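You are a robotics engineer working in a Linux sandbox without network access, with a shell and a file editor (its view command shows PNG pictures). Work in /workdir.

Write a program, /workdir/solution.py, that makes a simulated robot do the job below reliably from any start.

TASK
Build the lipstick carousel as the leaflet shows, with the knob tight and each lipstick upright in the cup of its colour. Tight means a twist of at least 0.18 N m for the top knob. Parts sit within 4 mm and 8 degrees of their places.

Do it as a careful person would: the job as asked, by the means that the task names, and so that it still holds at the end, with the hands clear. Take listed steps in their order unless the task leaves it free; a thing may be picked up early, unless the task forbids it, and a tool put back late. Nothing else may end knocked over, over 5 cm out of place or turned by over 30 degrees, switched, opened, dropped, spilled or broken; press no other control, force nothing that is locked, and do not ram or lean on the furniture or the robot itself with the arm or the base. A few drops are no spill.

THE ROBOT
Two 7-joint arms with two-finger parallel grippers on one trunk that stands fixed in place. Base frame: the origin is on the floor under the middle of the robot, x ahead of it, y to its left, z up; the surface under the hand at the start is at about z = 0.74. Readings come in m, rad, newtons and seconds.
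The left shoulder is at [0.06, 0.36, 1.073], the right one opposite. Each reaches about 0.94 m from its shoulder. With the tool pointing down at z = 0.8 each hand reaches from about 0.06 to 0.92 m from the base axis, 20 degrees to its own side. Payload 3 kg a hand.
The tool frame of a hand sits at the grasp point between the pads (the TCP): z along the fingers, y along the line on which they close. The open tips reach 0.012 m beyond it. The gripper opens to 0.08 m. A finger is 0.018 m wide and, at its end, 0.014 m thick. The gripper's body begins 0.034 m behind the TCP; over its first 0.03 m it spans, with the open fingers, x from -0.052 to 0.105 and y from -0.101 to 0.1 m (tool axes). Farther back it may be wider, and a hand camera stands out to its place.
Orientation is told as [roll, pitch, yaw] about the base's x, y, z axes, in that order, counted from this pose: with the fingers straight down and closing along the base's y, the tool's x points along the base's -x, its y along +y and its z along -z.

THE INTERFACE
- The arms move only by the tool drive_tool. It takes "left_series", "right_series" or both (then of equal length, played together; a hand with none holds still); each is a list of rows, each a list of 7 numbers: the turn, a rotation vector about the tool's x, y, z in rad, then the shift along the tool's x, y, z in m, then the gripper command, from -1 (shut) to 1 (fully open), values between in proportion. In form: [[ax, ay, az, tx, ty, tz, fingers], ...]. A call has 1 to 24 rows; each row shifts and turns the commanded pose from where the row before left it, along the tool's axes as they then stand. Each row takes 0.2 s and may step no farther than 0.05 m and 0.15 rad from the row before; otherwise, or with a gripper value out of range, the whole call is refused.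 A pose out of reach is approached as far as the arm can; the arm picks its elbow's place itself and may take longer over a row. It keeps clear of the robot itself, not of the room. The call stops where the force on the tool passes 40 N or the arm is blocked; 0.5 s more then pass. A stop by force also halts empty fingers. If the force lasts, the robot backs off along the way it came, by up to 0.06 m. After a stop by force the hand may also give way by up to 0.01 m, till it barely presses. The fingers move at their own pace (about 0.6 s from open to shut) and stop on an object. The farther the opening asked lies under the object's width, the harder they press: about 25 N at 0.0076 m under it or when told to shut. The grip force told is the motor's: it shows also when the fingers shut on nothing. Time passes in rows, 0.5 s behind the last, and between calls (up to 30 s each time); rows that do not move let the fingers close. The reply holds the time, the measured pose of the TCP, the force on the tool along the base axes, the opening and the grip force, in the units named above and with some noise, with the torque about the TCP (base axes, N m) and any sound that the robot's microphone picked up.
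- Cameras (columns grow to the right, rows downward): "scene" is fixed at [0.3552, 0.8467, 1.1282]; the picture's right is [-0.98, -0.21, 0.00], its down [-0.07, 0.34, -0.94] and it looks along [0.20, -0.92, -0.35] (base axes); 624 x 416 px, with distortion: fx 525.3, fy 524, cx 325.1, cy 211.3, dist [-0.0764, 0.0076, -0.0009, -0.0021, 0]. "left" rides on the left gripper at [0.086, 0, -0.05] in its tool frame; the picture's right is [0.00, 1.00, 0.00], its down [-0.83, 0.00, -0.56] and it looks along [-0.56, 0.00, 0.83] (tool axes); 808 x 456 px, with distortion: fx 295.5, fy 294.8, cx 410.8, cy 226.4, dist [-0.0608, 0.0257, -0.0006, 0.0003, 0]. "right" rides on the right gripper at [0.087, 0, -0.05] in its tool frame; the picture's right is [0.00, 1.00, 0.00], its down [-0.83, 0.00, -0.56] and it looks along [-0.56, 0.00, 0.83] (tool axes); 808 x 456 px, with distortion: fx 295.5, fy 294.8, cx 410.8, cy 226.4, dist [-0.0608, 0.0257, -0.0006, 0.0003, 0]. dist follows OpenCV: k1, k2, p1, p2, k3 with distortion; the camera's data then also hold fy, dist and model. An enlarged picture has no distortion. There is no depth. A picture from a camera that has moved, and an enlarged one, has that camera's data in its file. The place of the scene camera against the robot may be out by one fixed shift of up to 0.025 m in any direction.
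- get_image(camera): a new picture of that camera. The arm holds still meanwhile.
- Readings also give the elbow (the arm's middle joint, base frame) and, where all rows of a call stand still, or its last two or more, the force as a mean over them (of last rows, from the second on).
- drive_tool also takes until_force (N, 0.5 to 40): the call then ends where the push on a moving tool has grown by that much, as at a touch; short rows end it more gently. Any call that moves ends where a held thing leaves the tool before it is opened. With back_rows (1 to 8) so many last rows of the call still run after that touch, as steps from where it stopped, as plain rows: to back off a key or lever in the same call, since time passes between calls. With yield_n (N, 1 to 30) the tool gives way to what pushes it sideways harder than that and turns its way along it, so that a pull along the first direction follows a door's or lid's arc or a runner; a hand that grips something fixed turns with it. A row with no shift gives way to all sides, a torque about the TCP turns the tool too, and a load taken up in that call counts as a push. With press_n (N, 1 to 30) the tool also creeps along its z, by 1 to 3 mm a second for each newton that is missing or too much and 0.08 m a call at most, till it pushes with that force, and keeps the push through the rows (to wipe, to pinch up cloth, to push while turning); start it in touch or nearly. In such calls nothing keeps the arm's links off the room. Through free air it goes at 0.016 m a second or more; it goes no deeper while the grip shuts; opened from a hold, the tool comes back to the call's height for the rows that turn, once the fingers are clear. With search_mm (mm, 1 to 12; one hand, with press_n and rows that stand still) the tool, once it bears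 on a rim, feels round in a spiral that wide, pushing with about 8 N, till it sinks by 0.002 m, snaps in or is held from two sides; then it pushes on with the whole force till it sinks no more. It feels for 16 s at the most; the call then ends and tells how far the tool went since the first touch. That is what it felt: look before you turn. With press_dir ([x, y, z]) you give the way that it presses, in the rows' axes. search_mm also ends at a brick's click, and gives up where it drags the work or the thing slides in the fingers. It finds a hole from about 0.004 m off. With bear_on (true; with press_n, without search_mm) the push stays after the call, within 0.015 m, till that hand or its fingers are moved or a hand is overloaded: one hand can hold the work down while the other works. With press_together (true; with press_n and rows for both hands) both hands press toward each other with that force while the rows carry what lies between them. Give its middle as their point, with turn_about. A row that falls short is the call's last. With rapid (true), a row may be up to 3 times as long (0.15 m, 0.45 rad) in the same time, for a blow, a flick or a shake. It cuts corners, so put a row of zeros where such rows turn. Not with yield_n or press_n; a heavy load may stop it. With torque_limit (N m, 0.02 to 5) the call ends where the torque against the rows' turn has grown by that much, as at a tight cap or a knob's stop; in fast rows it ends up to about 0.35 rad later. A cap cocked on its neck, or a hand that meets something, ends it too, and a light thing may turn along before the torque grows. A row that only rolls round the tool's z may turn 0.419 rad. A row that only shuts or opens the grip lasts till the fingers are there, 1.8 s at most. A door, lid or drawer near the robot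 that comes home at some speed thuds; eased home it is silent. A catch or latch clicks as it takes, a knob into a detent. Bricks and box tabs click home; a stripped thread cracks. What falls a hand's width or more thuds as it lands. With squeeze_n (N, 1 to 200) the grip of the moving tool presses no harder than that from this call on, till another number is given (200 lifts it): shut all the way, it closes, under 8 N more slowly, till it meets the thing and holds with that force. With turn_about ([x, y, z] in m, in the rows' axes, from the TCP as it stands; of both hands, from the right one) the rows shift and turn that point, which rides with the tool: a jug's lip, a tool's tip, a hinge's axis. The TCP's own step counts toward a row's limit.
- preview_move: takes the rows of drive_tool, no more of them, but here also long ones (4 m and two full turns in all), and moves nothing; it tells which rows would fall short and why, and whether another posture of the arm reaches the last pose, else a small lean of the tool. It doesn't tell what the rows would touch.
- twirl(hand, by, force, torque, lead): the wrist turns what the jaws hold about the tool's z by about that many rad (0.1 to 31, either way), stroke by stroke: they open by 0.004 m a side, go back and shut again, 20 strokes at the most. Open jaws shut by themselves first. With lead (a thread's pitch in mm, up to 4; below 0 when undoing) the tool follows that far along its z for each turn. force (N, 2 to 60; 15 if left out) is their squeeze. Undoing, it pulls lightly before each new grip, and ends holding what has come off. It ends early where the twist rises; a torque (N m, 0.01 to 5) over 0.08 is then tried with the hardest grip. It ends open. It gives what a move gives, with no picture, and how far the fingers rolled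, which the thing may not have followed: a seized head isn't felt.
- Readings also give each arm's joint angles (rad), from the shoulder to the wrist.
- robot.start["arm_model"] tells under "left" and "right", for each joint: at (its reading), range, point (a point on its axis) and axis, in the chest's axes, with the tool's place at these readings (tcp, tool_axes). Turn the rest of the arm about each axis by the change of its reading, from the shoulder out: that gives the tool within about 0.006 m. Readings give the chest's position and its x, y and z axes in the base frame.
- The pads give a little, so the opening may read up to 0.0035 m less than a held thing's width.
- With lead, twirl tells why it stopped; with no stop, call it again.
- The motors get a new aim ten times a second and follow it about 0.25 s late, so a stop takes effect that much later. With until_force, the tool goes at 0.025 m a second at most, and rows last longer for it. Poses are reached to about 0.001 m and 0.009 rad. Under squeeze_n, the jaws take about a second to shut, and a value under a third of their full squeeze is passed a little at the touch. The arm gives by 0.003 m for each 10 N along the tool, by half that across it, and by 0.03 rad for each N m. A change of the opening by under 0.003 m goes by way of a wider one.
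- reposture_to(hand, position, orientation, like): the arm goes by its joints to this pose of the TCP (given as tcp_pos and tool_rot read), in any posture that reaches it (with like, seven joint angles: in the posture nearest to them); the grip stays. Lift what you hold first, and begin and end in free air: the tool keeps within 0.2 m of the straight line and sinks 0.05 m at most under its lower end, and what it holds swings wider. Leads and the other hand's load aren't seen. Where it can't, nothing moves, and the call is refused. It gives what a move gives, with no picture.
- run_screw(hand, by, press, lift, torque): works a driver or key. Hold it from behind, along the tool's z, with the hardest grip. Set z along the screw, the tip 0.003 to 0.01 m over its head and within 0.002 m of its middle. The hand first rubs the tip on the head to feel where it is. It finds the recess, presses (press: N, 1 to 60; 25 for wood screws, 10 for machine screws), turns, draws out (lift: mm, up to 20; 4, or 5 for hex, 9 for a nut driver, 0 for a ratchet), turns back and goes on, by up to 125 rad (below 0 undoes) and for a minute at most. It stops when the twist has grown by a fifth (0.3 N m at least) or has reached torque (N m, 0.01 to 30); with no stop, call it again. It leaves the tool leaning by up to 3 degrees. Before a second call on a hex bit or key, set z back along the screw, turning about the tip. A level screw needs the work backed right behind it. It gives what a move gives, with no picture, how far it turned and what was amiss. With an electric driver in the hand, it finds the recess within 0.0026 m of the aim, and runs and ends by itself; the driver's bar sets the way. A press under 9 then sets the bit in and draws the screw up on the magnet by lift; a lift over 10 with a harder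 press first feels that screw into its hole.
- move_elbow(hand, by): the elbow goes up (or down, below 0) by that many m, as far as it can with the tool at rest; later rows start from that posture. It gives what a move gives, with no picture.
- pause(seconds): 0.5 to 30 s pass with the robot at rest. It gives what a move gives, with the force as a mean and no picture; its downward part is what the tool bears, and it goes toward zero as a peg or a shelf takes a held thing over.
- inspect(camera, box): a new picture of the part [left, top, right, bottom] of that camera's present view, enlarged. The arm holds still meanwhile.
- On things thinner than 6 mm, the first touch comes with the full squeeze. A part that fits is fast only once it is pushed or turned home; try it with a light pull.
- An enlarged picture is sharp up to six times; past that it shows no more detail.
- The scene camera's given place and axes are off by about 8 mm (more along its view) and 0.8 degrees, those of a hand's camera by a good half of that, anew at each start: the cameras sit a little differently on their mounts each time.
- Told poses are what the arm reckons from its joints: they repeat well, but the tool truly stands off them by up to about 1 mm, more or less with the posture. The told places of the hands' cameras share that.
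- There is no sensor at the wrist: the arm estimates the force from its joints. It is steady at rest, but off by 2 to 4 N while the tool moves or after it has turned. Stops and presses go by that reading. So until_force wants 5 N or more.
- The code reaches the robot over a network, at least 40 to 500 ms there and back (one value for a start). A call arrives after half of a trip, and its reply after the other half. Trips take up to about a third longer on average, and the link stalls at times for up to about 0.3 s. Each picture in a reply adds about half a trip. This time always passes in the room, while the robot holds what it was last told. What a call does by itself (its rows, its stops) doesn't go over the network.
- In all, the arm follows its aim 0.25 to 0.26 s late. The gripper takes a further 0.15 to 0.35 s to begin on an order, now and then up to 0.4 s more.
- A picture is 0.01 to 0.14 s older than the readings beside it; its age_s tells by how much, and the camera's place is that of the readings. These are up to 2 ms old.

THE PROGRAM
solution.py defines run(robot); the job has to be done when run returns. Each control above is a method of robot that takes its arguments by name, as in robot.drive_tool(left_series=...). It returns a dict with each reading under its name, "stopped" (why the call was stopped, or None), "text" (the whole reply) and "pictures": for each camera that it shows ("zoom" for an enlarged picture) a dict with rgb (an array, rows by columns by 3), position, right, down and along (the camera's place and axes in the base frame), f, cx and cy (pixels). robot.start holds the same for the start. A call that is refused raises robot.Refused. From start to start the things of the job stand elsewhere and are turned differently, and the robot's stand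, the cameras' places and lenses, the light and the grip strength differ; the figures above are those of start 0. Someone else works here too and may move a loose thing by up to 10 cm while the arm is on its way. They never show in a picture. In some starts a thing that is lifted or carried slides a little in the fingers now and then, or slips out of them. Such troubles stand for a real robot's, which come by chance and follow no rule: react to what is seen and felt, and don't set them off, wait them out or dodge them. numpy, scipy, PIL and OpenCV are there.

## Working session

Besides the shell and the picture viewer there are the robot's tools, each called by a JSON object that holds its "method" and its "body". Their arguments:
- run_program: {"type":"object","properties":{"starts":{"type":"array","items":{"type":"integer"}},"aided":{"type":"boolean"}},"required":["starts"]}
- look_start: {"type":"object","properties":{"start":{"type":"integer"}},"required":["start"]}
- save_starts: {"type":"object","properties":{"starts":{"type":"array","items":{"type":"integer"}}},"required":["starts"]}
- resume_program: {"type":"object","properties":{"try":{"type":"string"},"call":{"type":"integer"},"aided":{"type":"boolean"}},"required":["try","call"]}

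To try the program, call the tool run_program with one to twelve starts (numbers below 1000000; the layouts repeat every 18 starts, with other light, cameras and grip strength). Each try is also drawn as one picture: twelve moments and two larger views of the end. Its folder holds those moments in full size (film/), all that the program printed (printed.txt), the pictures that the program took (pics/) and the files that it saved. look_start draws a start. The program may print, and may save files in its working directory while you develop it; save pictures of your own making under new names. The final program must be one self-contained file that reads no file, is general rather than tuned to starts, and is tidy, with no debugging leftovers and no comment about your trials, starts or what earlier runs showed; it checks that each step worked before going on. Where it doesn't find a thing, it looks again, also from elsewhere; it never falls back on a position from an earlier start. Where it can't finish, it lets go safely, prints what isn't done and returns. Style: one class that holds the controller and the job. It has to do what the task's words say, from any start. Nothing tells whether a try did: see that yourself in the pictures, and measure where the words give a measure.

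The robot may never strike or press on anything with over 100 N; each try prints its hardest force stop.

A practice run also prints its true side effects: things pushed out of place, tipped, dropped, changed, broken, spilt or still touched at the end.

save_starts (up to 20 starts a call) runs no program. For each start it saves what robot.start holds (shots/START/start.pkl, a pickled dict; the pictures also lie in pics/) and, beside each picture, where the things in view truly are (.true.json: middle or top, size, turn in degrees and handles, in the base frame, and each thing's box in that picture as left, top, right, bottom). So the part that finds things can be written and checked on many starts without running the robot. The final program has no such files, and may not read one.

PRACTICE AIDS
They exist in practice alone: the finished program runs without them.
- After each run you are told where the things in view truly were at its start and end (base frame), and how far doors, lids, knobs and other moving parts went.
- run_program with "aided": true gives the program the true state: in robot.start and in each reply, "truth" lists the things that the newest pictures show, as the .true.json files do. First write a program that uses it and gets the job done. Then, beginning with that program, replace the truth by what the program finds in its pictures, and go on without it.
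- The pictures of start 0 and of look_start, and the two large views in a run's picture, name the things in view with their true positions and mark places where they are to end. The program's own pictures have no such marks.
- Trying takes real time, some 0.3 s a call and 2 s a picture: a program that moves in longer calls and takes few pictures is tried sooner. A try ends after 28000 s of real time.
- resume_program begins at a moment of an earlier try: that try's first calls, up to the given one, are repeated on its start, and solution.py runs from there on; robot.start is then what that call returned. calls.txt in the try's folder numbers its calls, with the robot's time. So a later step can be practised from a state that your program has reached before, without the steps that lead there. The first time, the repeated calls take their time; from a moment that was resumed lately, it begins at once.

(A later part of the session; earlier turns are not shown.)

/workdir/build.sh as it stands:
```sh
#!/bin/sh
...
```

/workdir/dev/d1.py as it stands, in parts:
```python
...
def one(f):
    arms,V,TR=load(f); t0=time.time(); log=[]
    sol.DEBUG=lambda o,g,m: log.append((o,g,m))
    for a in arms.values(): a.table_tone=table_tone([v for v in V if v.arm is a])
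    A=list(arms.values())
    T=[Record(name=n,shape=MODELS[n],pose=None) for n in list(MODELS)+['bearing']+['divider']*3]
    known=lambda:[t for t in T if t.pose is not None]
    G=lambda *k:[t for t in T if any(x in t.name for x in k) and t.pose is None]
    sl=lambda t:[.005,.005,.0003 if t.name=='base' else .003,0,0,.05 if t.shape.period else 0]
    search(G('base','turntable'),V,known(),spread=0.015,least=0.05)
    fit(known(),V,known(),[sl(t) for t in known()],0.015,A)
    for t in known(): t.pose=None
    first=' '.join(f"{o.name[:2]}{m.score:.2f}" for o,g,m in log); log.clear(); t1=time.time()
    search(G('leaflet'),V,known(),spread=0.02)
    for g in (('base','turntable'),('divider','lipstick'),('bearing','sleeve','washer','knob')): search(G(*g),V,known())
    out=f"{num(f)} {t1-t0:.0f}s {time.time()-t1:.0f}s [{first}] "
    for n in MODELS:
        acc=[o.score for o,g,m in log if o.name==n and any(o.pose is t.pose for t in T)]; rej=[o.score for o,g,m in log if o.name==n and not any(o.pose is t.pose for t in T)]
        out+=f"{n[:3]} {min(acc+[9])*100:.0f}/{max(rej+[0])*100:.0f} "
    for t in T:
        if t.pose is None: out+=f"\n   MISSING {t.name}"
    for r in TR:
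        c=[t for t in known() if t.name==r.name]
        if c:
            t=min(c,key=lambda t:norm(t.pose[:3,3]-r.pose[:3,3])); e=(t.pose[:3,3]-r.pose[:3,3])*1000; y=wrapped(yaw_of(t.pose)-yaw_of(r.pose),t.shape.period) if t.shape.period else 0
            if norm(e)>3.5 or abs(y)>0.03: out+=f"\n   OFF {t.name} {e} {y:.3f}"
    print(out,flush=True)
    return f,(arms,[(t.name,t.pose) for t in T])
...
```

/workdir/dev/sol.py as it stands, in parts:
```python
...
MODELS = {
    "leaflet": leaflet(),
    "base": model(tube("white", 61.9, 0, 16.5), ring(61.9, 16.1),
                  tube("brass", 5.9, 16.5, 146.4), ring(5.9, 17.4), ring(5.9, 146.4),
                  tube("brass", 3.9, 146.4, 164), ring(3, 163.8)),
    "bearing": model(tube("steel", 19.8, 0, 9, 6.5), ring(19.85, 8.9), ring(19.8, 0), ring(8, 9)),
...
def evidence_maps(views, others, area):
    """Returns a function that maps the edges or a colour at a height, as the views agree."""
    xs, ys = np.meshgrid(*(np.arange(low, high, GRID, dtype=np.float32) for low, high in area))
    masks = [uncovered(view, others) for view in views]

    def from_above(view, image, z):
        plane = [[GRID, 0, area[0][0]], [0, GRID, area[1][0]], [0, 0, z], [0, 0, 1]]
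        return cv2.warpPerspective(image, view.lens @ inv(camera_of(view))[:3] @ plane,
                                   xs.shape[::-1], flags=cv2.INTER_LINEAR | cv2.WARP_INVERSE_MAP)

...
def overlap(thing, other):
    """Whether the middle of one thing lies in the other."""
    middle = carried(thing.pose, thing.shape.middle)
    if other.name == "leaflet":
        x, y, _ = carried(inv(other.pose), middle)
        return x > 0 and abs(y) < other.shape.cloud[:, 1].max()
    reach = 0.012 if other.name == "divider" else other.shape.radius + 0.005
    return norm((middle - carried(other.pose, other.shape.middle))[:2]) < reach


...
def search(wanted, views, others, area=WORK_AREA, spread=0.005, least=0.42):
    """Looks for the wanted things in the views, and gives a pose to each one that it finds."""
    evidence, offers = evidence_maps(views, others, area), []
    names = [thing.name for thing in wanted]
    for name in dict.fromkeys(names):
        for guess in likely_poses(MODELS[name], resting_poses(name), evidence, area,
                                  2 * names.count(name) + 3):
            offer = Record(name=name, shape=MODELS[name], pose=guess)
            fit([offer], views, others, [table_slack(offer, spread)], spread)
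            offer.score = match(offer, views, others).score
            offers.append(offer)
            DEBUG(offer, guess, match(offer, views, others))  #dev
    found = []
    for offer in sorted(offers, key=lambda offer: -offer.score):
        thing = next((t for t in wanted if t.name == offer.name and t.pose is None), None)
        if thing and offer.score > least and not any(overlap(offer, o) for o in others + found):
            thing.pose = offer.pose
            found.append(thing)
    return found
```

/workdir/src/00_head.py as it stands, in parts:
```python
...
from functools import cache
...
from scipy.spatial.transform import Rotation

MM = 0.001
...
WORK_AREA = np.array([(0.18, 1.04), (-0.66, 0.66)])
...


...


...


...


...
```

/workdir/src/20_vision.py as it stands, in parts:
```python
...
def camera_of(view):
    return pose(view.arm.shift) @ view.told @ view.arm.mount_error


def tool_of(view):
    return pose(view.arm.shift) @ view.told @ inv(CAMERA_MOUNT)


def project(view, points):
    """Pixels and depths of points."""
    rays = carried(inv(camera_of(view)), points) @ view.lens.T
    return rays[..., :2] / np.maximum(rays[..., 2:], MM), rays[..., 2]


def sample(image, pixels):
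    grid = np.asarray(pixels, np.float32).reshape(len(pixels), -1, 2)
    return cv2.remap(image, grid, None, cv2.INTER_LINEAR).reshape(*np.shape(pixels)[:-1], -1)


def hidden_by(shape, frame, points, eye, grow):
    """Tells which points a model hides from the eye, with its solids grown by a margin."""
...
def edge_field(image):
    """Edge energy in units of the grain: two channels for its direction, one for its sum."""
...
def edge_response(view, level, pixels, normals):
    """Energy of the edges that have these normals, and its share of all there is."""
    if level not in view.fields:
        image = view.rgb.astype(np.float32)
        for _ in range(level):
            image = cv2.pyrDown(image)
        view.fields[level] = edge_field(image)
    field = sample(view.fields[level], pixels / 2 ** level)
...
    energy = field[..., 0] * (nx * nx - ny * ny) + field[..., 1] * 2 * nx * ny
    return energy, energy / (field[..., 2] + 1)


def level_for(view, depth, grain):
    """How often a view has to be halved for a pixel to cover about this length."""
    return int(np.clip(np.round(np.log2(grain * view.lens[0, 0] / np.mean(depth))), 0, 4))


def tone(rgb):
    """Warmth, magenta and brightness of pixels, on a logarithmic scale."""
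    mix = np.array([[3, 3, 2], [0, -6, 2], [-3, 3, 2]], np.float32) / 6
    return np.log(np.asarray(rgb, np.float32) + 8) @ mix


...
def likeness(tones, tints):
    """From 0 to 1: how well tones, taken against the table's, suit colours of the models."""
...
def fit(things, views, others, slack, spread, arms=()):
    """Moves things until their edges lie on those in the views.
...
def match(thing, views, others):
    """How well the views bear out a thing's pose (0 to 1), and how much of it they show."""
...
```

View /workdir/my/a.png

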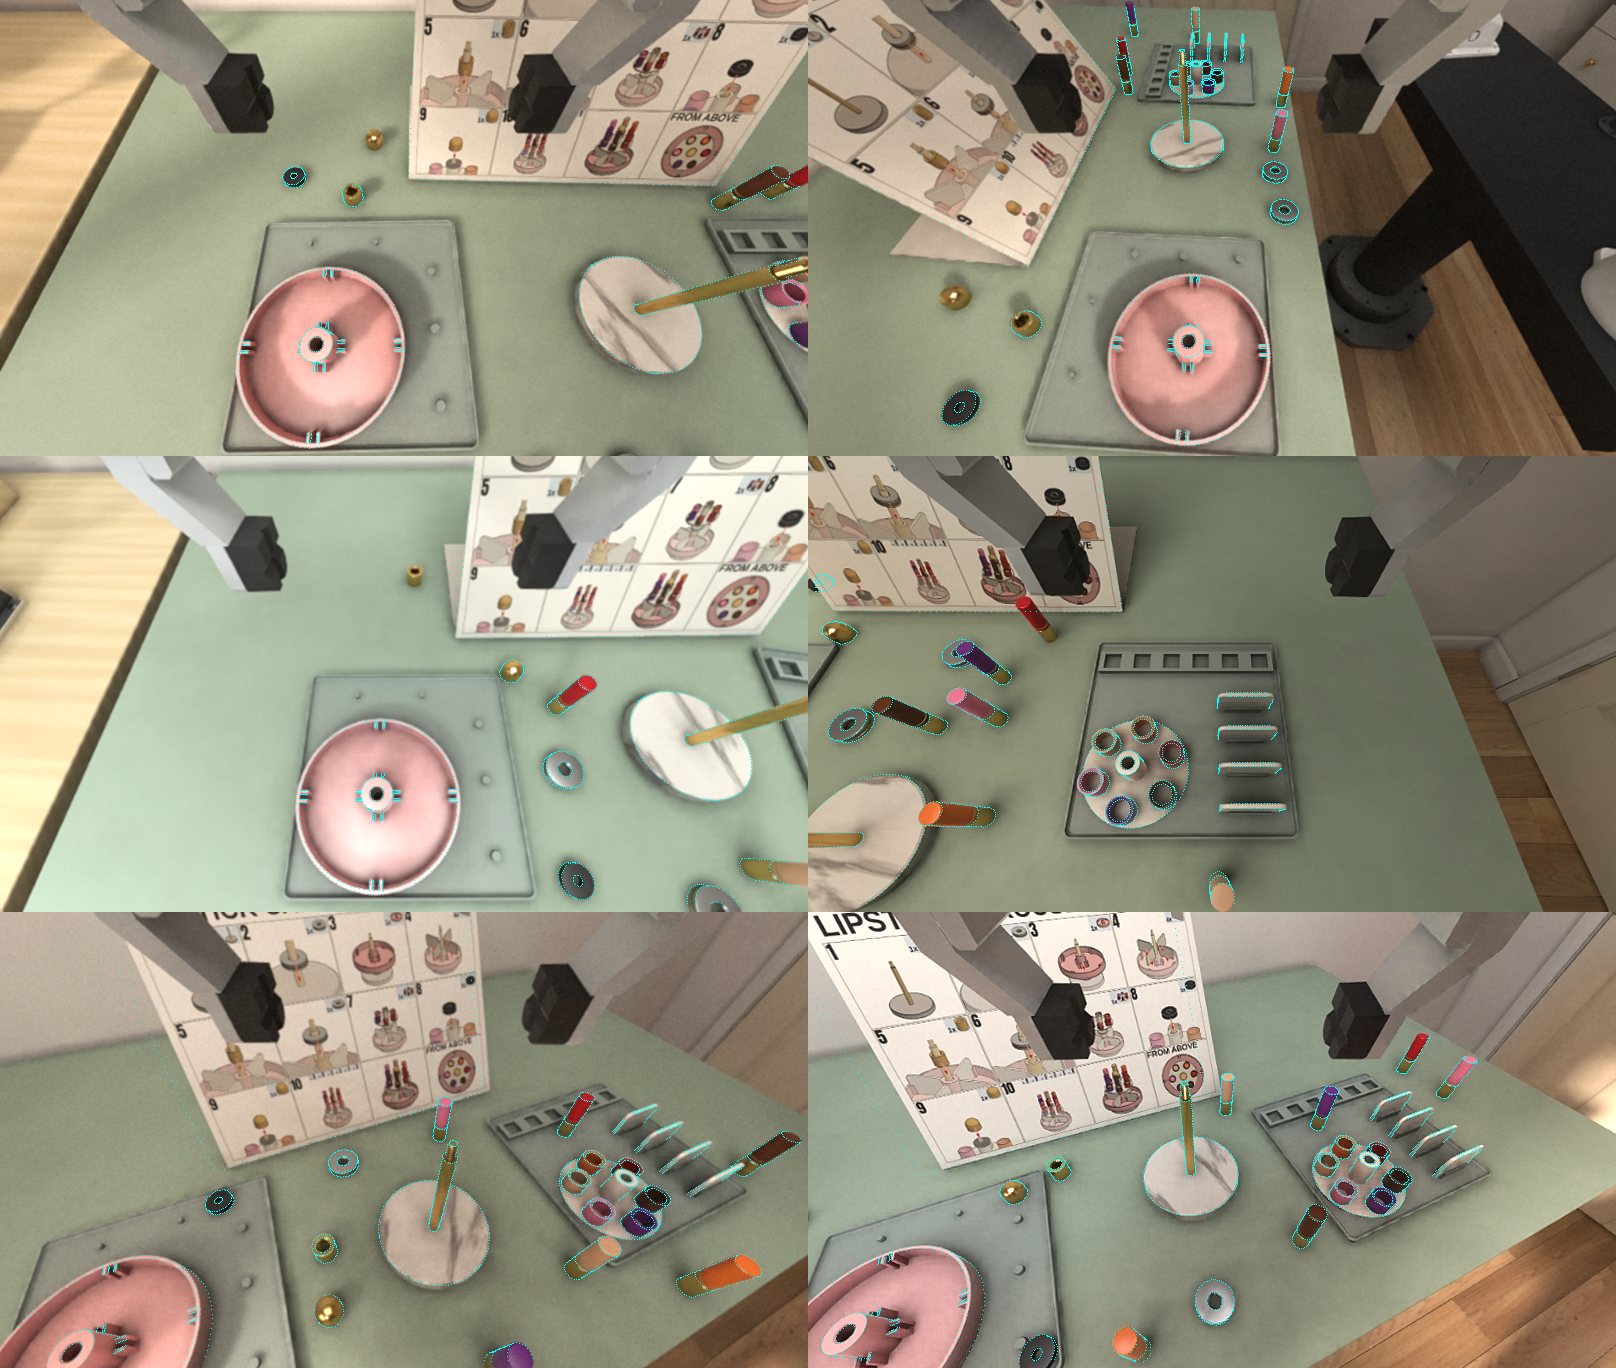

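```bash
cd /workdir && python3 - <<'E'
s=open('src/20_vision.py').read()
s=s.replace('''    nx, ny = normals[:, :1], normals[:, 1:]
''','''    nx, ny = (normals[..., axis].reshape(len(pixels), -1) for axis in (0, 1))
''')
s+='''def turn_to_fit(thing, views):
    """Turns a thing about its own axis to where its edges and colours suit the views best."""
    shape = thing.shape
    frames = [thing.pose @ spin(angle)
              for angle in spaced(-shape.period / 2, shape.period / 2, MM / shape.radius)]
    edges, ahead, skin = (np.array([carried(frame, points) for frame in frames]) for points in (
        shape.edges[:, :3], shape.edges[:, :3] + 0.1 * MM * shape.edges[:, 3:], shape.skin[:, :3]))
    total = 0
    for view in views:
        pixels, depth = project(view, edges)
        normals = (project(view, ahead)[0] - pixels)[..., ::-1] * (1, -1)
        normals /= norm(normals, axis=-1, keepdims=True) + 1e-12
        level = level_for(view, depth.clip(0.03), 0.7 * MM)
        tones = tone(sample(view.rgb, project(view, skin)[0])) - view.arm.table_tone
        total += (edge_response(view, level, pixels, normals)[1].mean(1)
                  + 0.3 * likeness(tones, shape.skin[:, 6].astype(int)).mean(1))
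    thing.pose = frames[np.argmax(total)]


'''
open('src/20_vision.py','w').write(s)
s=open('src/00_head.py').read()
s=s.replace('from scipy.sp','from scipy.optimize import linear_sum_assignment\nfrom scipy.sp')
open('src/00_head.py','w').write(s)
E
cat > src/30_search.py <<'E'
# ----------------------------------------------------------------------- finding things

GRID = 2 * MM


def evidence_maps(views, others, area):
    """Returns a function that maps the edges or a colour at a height, as the views agree."""
    xs, ys = np.meshgrid(*(np.arange(low, high, GRID) for low, high in area))
    size, coarse = xs.shape[::-1], np.dstack([xs, ys, 0 * xs])[2::5, 2::5]

    def from_above(view, image, z):
        plane = [[GRID, 0, area[0][0]], [0, GRID, area[1][0]], [0, 0, z], [0, 0, 1]]
        return cv2.warpPerspective(image, view.lens @ inv(camera_of(view))[:3] @ plane, size,
                                   flags=cv2.INTER_LINEAR | cv2.WARP_INVERSE_MAP)

    @cache
    def trust(index, z):
        view, points = views[index], coarse.reshape(-1, 3) + z * UP
        eye = camera_of(view)[:3, 3]
        seen = sample(view.rgb, project(view, coarse + z * UP)[0]).any(2).ravel()
        for shape, frame in [(view.hand, tool_of(view))] + [
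                (other.shape, other.pose) for other in others if other.name == "leaflet"]:
            seen[seen] = ~hidden_by(shape, frame, points[seen], eye, 0)
        weight = seen / (1 + (norm((points - eye)[:, :2], axis=1) / 0.3) ** 2)
        return cv2.resize(weight.reshape(coarse.shape[:2]).astype(np.float32), size)

    @cache
    def tones(index):
        return tone(views[index].rgb) - views[index].arm.table_tone

    @cache
    def tinted(index, tint):
        return likeness(tones(index), tint)

    @cache
    def evidence(z, tint):
        total, weights = 0, 0.1
        for index, view in enumerate(views):
            if tint is None:
                field = edge_field(from_above(view, view.rgb, z))
                value = (field[..., 0] + 1j * field[..., 1]) / (field[..., 2] + 1)
            else:
                value = from_above(view, tinted(index, tint), z)
            total, weights = total + trust(index, z) * value, weights + trust(index, z)
        return total / weights

    return evidence


def likelihood(shape, rest, evidence, stride):
    """Maps how well a model in a resting pose suits the evidence at each place of the area."""
    ways, edges = shape.edges[:, 3:] @ rest[:3, :3].T, carried(rest, shape.edges[:, :3])
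    level = (abs(ways[:, 2]) < 0.1) & (edges[:, 2] > TABLE + 3 * MM)
    level &= ~hidden_by(shape, rest, edges, 100 * UP, -0.6 * MM)
    cores = carried(rest, shape.skin[:, :3] - 2 * MM * shape.skin[:, 3:6])
    probes = [(edges[k], None, -complex(ways[k, 0], -ways[k, 1]) ** 2)
              for k in np.flatnonzero(level)[::level.sum() // 40 + 1]]
    probes += [(cores[k], int(shape.skin[k, 6]), 1.0)
               for k in range(0, len(cores), len(cores) // 50 + 1)]
    total = None
    for (x, y, z), tint, factor in probes:
        down, right = round(y / GRID), round(x / GRID)
        layer = evidence(round(z / 0.008 + 0.25) * 0.008, tint)
        if total is None:
            total = np.zeros(np.floor_divide(layer.shape, stride), np.float32)
        layer = layer[down % stride::stride, right % stride::stride]
        source, target = (tuple(slice(max(sign * k, 0), max(n + min(sign * k, 0), 0)) for k, n in
                                zip((down // stride, right // stride), total.shape))
                          for sign in (1, -1))
        total[target] += (layer[source] * factor).real
    return total / len(probes)


def likely_poses(shape, rests, evidence, area):
    """Yields poses on the table, from those at which the evidence suits a model best."""
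    stride = 2 if shape.size > 0.05 else 1
    maps = np.array([likelihood(shape, rest, evidence, stride) for rest in rests])
    best = maps.max(0)
    while best.max() > max(0.4 * maps.max(), 0.15):
        row, column = np.unravel_index(np.argmax(best), best.shape)
        place = np.array(area)[:, 0] + GRID * stride * np.array([column, row])
        yield pose((*place, 0)) @ rests[np.argmax(maps[:, row, column])]
        cv2.circle(best, (int(column), int(row)), int(max(0.6 * shape.size, 0.02) / GRID / stride),
                   0, -1)


def resting_poses(name):
    shape = MODELS[name]
    if name == "leaflet":
        return [raised(spin(angle), TABLE) for angle in spaced(-0.3, 0.3, 0.024)]
    steps = max(1, round(shape.period * shape.radius / (5 * MM)))
    return [raised(spin(k * shape.period / steps), TABLE) for k in range(steps)]


def overlap(thing, other):
    """Whether the middle of one thing lies in the other."""
    middle = carried(thing.pose, thing.shape.middle)
    if other.name == "leaflet":
        x, y, _ = carried(inv(other.pose), middle)
        return x > 0 and abs(y) < other.shape.cloud[:, 1].max()
    x, y, z = carried(inv(other.pose), middle)
    inside = np.hypot(x, y) < other.shape.radius + 0.005 and -0.02 < z < other.shape.height + 0.04
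    return inside and (other.name != "divider" or abs(y) < 0.012)


def table_slack(thing, shift=0.005):
    return [shift, shift, 0.003, 0, 0, 0.1 if thing.shape.period else 0]


def search(wanted, views, others, area=WORK_AREA, spread=0.005, least=0.42):
    """Looks for the wanted things in the views, and gives a pose to each one that it finds."""
    evidence, sites = evidence_maps(views, others, area), []
    names = [thing.name for thing in wanted]
    for name in dict.fromkeys(names):
        offers = (Record(name=name, shape=MODELS[name], pose=guess) for guess in
                  likely_poses(MODELS[name], resting_poses(name), evidence, area))
        free = (offer for offer in offers if not any(overlap(offer, other) for other in others))
        for offer in islice(free, 2 * names.count(name) + 3):
            fit([offer], views, others, [table_slack(offer, spread)], spread)
            if name.endswith("turntable") and match(offer, views, others).score > 0.2:
                turn_to_fit(offer, views)
                fit([offer], views, others, [table_slack(offer, spread)], spread)
            offer.score = match(offer, views, others).score
            DEBUG(offer, match(offer, views, others))  #dev
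            if offer.score > least and not any(overlap(offer, other) for other in others):
                site = next((site for site in sites if overlap(offer, site[0])), None)
                sites.append([offer]) if site is None else site.append(offer)
    choices = [[max(site, key=lambda offer: offer.score * (offer.name == name)) for site in sites]
               for name in names]
    scores = np.array([[offer.score * (offer.name == name) for offer in row]
                       for name, row in zip(names, choices)])
    for row, column in zip(*linear_sum_assignment(scores, maximize=True)):
        if scores[row, column]:
            wanted[row].pose = choices[row][column].pose


E
sed -i 's/from itertools import product/from itertools import islice, product/' src/00_head.py
./build.sh
python3 - <<'E'
s=open('/workdir/dev/d1.py').read()
s=s.replace("lambda o,g,m: log.append((o,g,m))","lambda o,m: log.append((o,0,m))").replace("    fit(known(),V","    T[1].pose[2,3]=TABLE\n    fit(known(),V").replace("spread=0.02","spread=0.05")
s=s.replace("""first=' '.join(f"{o.name[:2]}{m.score:.2f}" for o,g,m in log)""","first=''")
open('/workdir/dev/d1.py','w').write(s)
E
python3 dev/d1.py
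```

```text
108 10s 17s [] lea 89/43 bas 79/13 bea 70/28 lar 63/8 div 67/50 sle 67/51 sma 72/16 was 71/28 kno 81/65 red 69/48 ora 75/57 bei 68/15 pin 75/37 pur 76/35 bro 70/50 
109 10s 17s [] lea 89/33 bas 77/12 bea 53/32 lar 60/6 div 69/47 sle 69/52 sma 68/13 was 69/26 kno 76/62 red 69/43 ora 69/54 bei 66/41 pin 62/33 pur 69/38 bro 69/45 
2 10s 18s [] lea 87/33 bas 73/12 bea 67/25 lar 60/8 div 70/50 sle 62/44 sma 71/15 was 62/27 kno 68/56 red 67/46 ora 71/63 bei 65/27 pin 68/41 pur 71/35 bro 65/43 
111 9s 19s [] lea 85/40 bas 76/10 bea 68/34 lar 61/8 div 61/42 sle 66/29 sma 69/12 was 64/27 kno 51/68 red 67/45 ora 70/55 bei 65/15 pin 70/32 pur 75/38 bro 70/45 
113 10s 18s [] lea 93/34 bas 80/15 bea 67/37 lar 63/8 div 66/47 sle 900/40 sma 74/13 was 71/26 kno 67/40 red 75/47 ora 73/59 bei 72/50 pin 73/38 pur 74/40 bro 73/50 
   MISSING sleeve
4 10s 19s [] lea 94/37 bas 74/12 bea 46/23 lar 62/8 div 70/44 sle 66/46 sma 72/15 was 60/24 kno 74/64 red 69/47 ora 68/60 bei 65/14 pin 57/39 pur 74/35 bro 75/45 
114 10s 18s [] lea 87/41 bas 73/8 bea 63/35 lar 63/12 div 64/54 sle 69/48 sma 67/13 was 71/26 kno 74/62 red 68/48 ora 73/55 bei 64/24 pin 70/34 pur 63/39 bro 69/46 
7 10s 18s [] lea 85/35 bas 75/12 bea 49/32 lar 60/7 div 64/49 sle 60/41 sma 67/18 was 63/24 kno 67/53 red 59/43 ora 66/61 bei 54/26 pin 64/35 pur 70/39 bro 67/41 
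115 9s 18s [] lea 91/38 bas 74/14 bea 67/31 lar 63/8 div 76/45 sle 60/44 sma 73/17 was 69/27 kno 69/56 red 69/48 ora 74/59 bei 70/31 pin 68/39 pur 74/38 bro 74/48 
116 9s 18s [] lea 87/39 bas 80/16 bea 61/39 lar 66/12 div 69/61 sle 71/48 sma 75/13 was 73/24 kno 77/68 red 72/48 ora 78/63 bei 68/49 pin 70/37 pur 75/41 bro 77/40 
118 9s 18s [] lea 93/34 bas 78/14 bea 72/37 lar 68/7 div 68/68 sle 66/49 sma 76/19 was 71/28 kno 77/64 red 68/48 ora 75/57 bei 71/16 pin 72/37 pur 75/42 bro 64/48 
117 10s 18s [] lea 90/31 bas 78/13 bea 56/29 lar 62/9 div 70/43 sle 72/37 sma 74/15 was 44/24 kno 69/66 red 70/48 ora 76/62 bei 74/17 pin 70/36 pur 73/39 bro 77/49 
119 9s 18s [] lea 91/35 bas 75/14 bea 59/32 lar 63/7 div 70/49 sle 69/45 sma 73/16 was 71/27 kno 72/65 red 70/45 ora 76/58 bei 66/16 pin 70/42 pur 76/33 bro 73/45 
120 10s 18s [] lea 91/38 bas 73/11 bea 57/38 lar 59/9 div 71/60 sle 61/47 sma 68/13 was 69/25 kno 73/60 red 68/40 ora 72/56 bei 69/16 pin 69/35 pur 66/33 bro 62/46 
14 10s 18s [] lea 84/33 bas 76/15 bea 49/30 lar 64/8 div 78/61 sle 69/39 sma 69/18 was 66/26 kno 61/65 red 70/43 ora 73/63 bei 65/14 pin 66/35 pur 67/36 bro 68/46 
121 10s 18s [] lea 88/45 bas 79/15 bea 62/36 lar 65/8 div 59/40 sle 62/46 sma 68/12 was 63/29 kno 70/57 red 73/50 ora 74/58 bei 68/45 pin 68/38 pur 67/35 bro 71/46 
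1005 8s 18s [] lea 91/31 bas 83/6 bea 70/33 lar 67/11 div 69/46 sle 54/52 sma 68/10 was 71/28 kno 68/46 red 75/49 ora 79/60 bei 75/10 pin 74/36 pur 71/40 bro 70/49 
124 9s 18s [] lea 90/39 bas 76/14 bea 67/31 lar 62/7 div 55/73 sle 59/48 sma 70/15 was 64/25 kno 75/50 red 74/45 ora 68/56 bei 67/21 pin 72/36 pur 72/35 bro 66/47 
125 10s 18s [] lea 92/42 bas 79/16 bea 64/33 lar 67/9 div 71/45 sle 69/48 sma 75/15 was 67/27 kno 74/61 red 77/47 ora 73/61 bei 66/14 pin 70/37 pur 75/39 bro 74/48 
```

```bash
cd /workdir && cat build.sh && cat src/00_head.py src/10_shapes.py
```

```text
#!/bin/sh
cd /workdir && cat src/[0-9]*.py > dev/sol.py
"""Builds the lipstick carousel of the leaflet with two arms and their hand cameras.

Every part has a simple model (tubes, boxes and their edges). The models are fitted to the
pictures to find the parts, to calibrate the cameras, to see how a part sits in the fingers
and to check that it has reached its place. Poses are 4 x 4 matrices in the base frame.
"""
from functools import cache
from itertools import islice, product
from types import SimpleNamespace as Record

import cv2
import numpy as np
from numpy.linalg import inv, norm
from scipy.optimize import linear_sum_assignment
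from scipy.spatial.transform import Rotation

MM = 0.001
TURN = 2 * np.pi
TABLE = 0.74
WORK_AREA = np.array([(0.18, 1.04), (-0.66, 0.66)])
UP = np.array([0.0, 0.0, 1.0])
SHADES = ("red", "orange", "beige", "pink", "purple", "brown")  # the cups, anticlockwise


# ---------------------------------------------------------------------------- geometry

def pose(position=(0, 0, 0), turn=(0, 0, 0)):
    frame = np.eye(4)
    frame[:3, :3] = cv2.Rodrigues(np.array(turn, float))[0]
    frame[:3, 3] = position
    return frame


def spin(angle):
    return pose(turn=angle * UP)


def raised(frame, height):
    return pose(height * UP) @ frame


def carried(frame, points):
    return np.asarray(points) @ frame[:3, :3].T + frame[:3, 3]


def turn_of(frame):
    return Rotation.from_matrix(frame[:3, :3]).as_rotvec()


def yaw_of(frame):
    return np.arctan2(frame[1, 0], frame[0, 0])


def lean_of(frame):
    return np.arccos(np.clip(frame[2, 2], -1, 1))


def wrapped(angle, period=TURN):
    return (angle + period / 2) % period - period / 2


def nudged(frame, step):
    """The frame shifted by step[:3] and turned about its origin by step[3:], in base axes."""
    result = pose(turn=step[3:]) @ frame
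    result[:3, 3] = frame[:3, 3] + step[:3]
    return result


def spaced(low, high, pitch, least=1):
    count = max(least, int(round((high - low) / pitch)))
    return low + (np.arange(count) + 0.5) * (high - low) / count


# ------------------------------------------------------------------ models of the parts
# Sizes are given in mm. A model consists of these tables, one row for each item:
#   tubes: x, y, bore, radius, low, high       boxes: middle, half size, slope about y
#   edges: point, direction                    walls: x, y, radius, z, slope of the normal
#   skin: point, normal, colour                cloud: point
COLUMNS = dict(tubes=(6, 0), boxes=(6, 1), edges=(3, 3), walls=(4, 1), skin=(3, 4), cloud=(3, 0))

# Warmth, magenta and brightness against the table's (see tone), and the brightness's spread.
COLOURS = dict(
    red=(0.53, 0.68, -0.7, 0.45), orange=(0.53, 0.14, -0.25, 0.4), beige=(0.19, 0.1, 0.0, 0.35),
    pink=(0.15, 0.44, 0.0, 0.4), purple=(-0.07, 0.68, -0.5, 0.45), brown=(0.27, 0.17, -0.8, 0.35),
    rose=(0.115, 0.215, 0.1, 0.45), white=(0.025, 0.085, 0.05, 0.5), brass=(0.28, -0.06, -0.3, 0.5),
    steel=(0.005, 0.085, -0.1, 0.55), black=(0.0, 0.1, -1.15, 0.4))


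def compass(count):
    return [(np.cos(angle), np.sin(angle)) for angle in spaced(0, TURN, TURN / count)]


def ring(radius, z, x=0, y=0):
    around = compass(int(np.clip(3 * radius, 20, 120)))
    return dict(edges=[(x + radius * c, y + radius * s, z, -s, c, 0) for c, s in around])


def line(start, end, pitch=2.5):
    along = np.subtract(end, start)
    return dict(edges=[(*(start + share * along), *(along / norm(along)))
                       for share in spaced(0, 1, pitch / norm(along))])


def tube(colour, radius, low, high, bore=0, x=0, y=0):
    tint = list(COLOURS).index(colour)
    tall = high - low > 5
    middle = (radius + bore) / 2
    skin = [(x + middle * c, y + middle * s, high, 0, 0, 1, tint) for c, s in compass(10)]
    skin += [(x + radius * c, y + radius * s, z, c, s, 0, tint)
             for z in spaced(low, high, 20) for c, s in compass(10) if tall]
    cloud = [(x + radius * c, y + radius * s, z) for z in (low, *spaced(low, high, 10), high)
             for c, s in compass(max(12, int(radius)))]
    return dict(tubes=[(x, y, bore, radius, low, high)], skin=skin, cloud=cloud,
                walls=[(x, y, radius, z, 0) for z in spaced(low + 1, high - 1, 2.5) if tall])


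def dome(colour, radius, low):
    tint = list(COLOURS).index(colour)
    levels = [(radius * np.cos(slope), low + radius * np.sin(slope), slope)
              for slope in spaced(0, 1.3, 0.05)]
    skin = [(r * c, r * s, z, c * np.cos(slope), s * np.cos(slope), np.sin(slope), tint)
            for r, z, slope in levels[8::8] for c, s in compass(8)]
    return dict(tubes=[(0, 0, 0, r, low, z) for r, z, _ in levels[6::6]], skin=skin,
                walls=[(0, 0, *level) for level in levels], cloud=[row[:3] for row in skin])


def box(xs, ys, zs, colour=None, slope=0.0):
    """A box between the given limits, then sloped about the y axis."""
    axes = pose(turn=(0, slope, 0))[:3, :3]
    middle, half = np.mean([xs, ys, zs], axis=1), np.ptp([xs, ys, zs], axis=1) / 2
    ticks = [np.linspace(-h, h, int(np.clip(h / 3 + 2, 2, 25))) for h in half]
    solid = dict(boxes=[(*(axes @ middle), *half, slope)],
                 cloud=[axes @ (middle + offset) for offset in product(*ticks)])
    if colour:
        thin = np.eye(3)[np.argmin(half)]
        ticks = [(-h, h) if flat else spaced(-h, h, 2 * h / 3) for h, flat in zip(half, thin)]
        solid["skin"] = [(*(axes @ (middle + offset)), *(axes @ (thin * np.sign(offset))),
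                          list(COLOURS).index(colour)) for offset in product(*ticks)]
    return solid


def model(*pieces, period=0.0):
    """Joins pieces to a model in metres, which looks the same again after a turn by period."""
    shape = Record(period=period)
    for name, (lengths, others) in COLUMNS.items():
        rows = np.reshape([row for piece in pieces for row in piece.get(name, ())],
                          (-1, lengths + others))
        setattr(shape, name, rows * np.r_[np.full(lengths, MM), np.ones(others)])
    shape.middle = (shape.cloud.min(0) + shape.cloud.max(0)) / 2
    shape.size = norm(shape.cloud - shape.middle, axis=1).max()
    shape.radius = norm(shape.cloud[:, :2], axis=1).max()
    shape.height = shape.cloud[:, 2].max()
    return shape


def slot_ribs():
    for quarter, side, (inner, outer) in product(range(4), (-1, 1), ((15, 23), (71, 79))):
        frame = spin(quarter * TURN / 4)
        yield box(*carried(frame, [(inner, 2.4 * side, 4), (outer, 5.5 * side, 23)]).T)
        yield line(*carried(frame, [(inner, 5.5 * side, 24), (outer, 5.5 * side, 24)]), 1)
        yield line(*carried(frame, [(inner, 2.4 * side, 22), (outer, 2.4 * side, 22)]), 1)


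def cup_place(shade):
    return carried(spin(SHADES.index(shade) * TURN / 6), (43, 0, 4))


def cups():
    for shade in SHADES:
        x, y, floor = cup_place(shade)
        yield from (tube(shade, 13.2, floor, 24, 10.1, x, y), ring(13.25, 24, x, y),
                    ring(13.2, floor, x, y), ring(10.1, 22.4, x, y))


def lipstick(shade):
    return model(tube("brass", 9.25, 0, 26.5), tube(shade, 9.25, 26.5, 72),
                 ring(9.25, 0.3), ring(9.25, 26.6), ring(9.15, 71.1))


def leaflet():
    slope, side, foot, head = TURN / 12, 210, 6, 303
    corners = carried(pose(turn=(0, slope, 0)),
                      [(0, -side, foot), (0, side, foot), (0, side, head), (0, -side, head)])
    return model(box((0, 3), (-side, side), (foot, head), "white", slope),
                 *(line(corners[k - 1], corners[k], 8) for k in range(4)), period=TURN)


MODELS = {
    "leaflet": leaflet(),
    "base": model(tube("white", 61.9, 0, 16.5), ring(61.9, 16.1),
                  tube("brass", 5.9, 16.5, 146.4), ring(5.9, 17.4), ring(5.9, 146.4),
                  tube("brass", 3.9, 146.4, 164), ring(3, 163.8)),
    "bearing": model(tube("steel", 19.8, 0, 9, 6.5), ring(19.85, 8.9), ring(19.8, 0), ring(8, 9)),
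    "large turntable": model(tube("rose", 81.9, 0, 4, 6.5), tube("rose", 81.9, 0, 24, 78.8),
                             ring(81.9, 24), ring(78.8, 24), ring(81.9, 1),
                             tube("rose", 15, 4, 46, 6.5), ring(14.9, 46), ring(6.4, 45),
                             *slot_ribs(), period=TURN / 4),
    "divider": model(box((-31, 31), (-2, 2), (0, 42), "white"),
                     *(line((-23, y, 42), (23, y, 42)) for y in (-2, 2)),
                     *(line((x, y, 4), (x, y, 34)) for x in (-30.9, 30.9) for y in (-2, 2)),
                     period=TURN / 2),
    "sleeve": model(tube("brass", 11.8, 0, 22, 6.5), ring(11.8, 22), ring(11.9, 0), ring(8, 22)),
    "small turntable": model(tube("white", 57.9, 0, 4, 6.5), ring(57.9, 3.9), *cups(),
                             tube("white", 12, 4, 42, 6.5), ring(11.9, 42), ring(6.4, 41.2),
                             period=TURN),
    "washer": model(tube("black", 14.8, 0, 8, 4.5), ring(14.9, 7.9), ring(14.7, 0.3),
                    ring(4.5, 7.8)),
    "knob": model(tube("brass", 13, 0, 11.8), dome("brass", 13, 11.8), ring(12.9, 0.2)),
    **{shade + " lipstick": lipstick(shade) for shade in SHADES},
}


def gripper(width):
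    """Model of a hand with this opening, in its tool frame."""
    half = width / 2 / MM
    fingers = [box((-10, 10), (side * half, side * (half + thickness)), zs) for side in (-1, 1)
               for thickness, zs in ((15, (2, 12)), (20, (-12, 2)), (27, (-34, -12)))]
    return model(*fingers, box((-24, 24), (-102, 102), (-60, -34)),
                 box((-32, 32), (-102, 102), (-100, -60)), box((-52, -30), (-16, 16), (-86, -46)))
```

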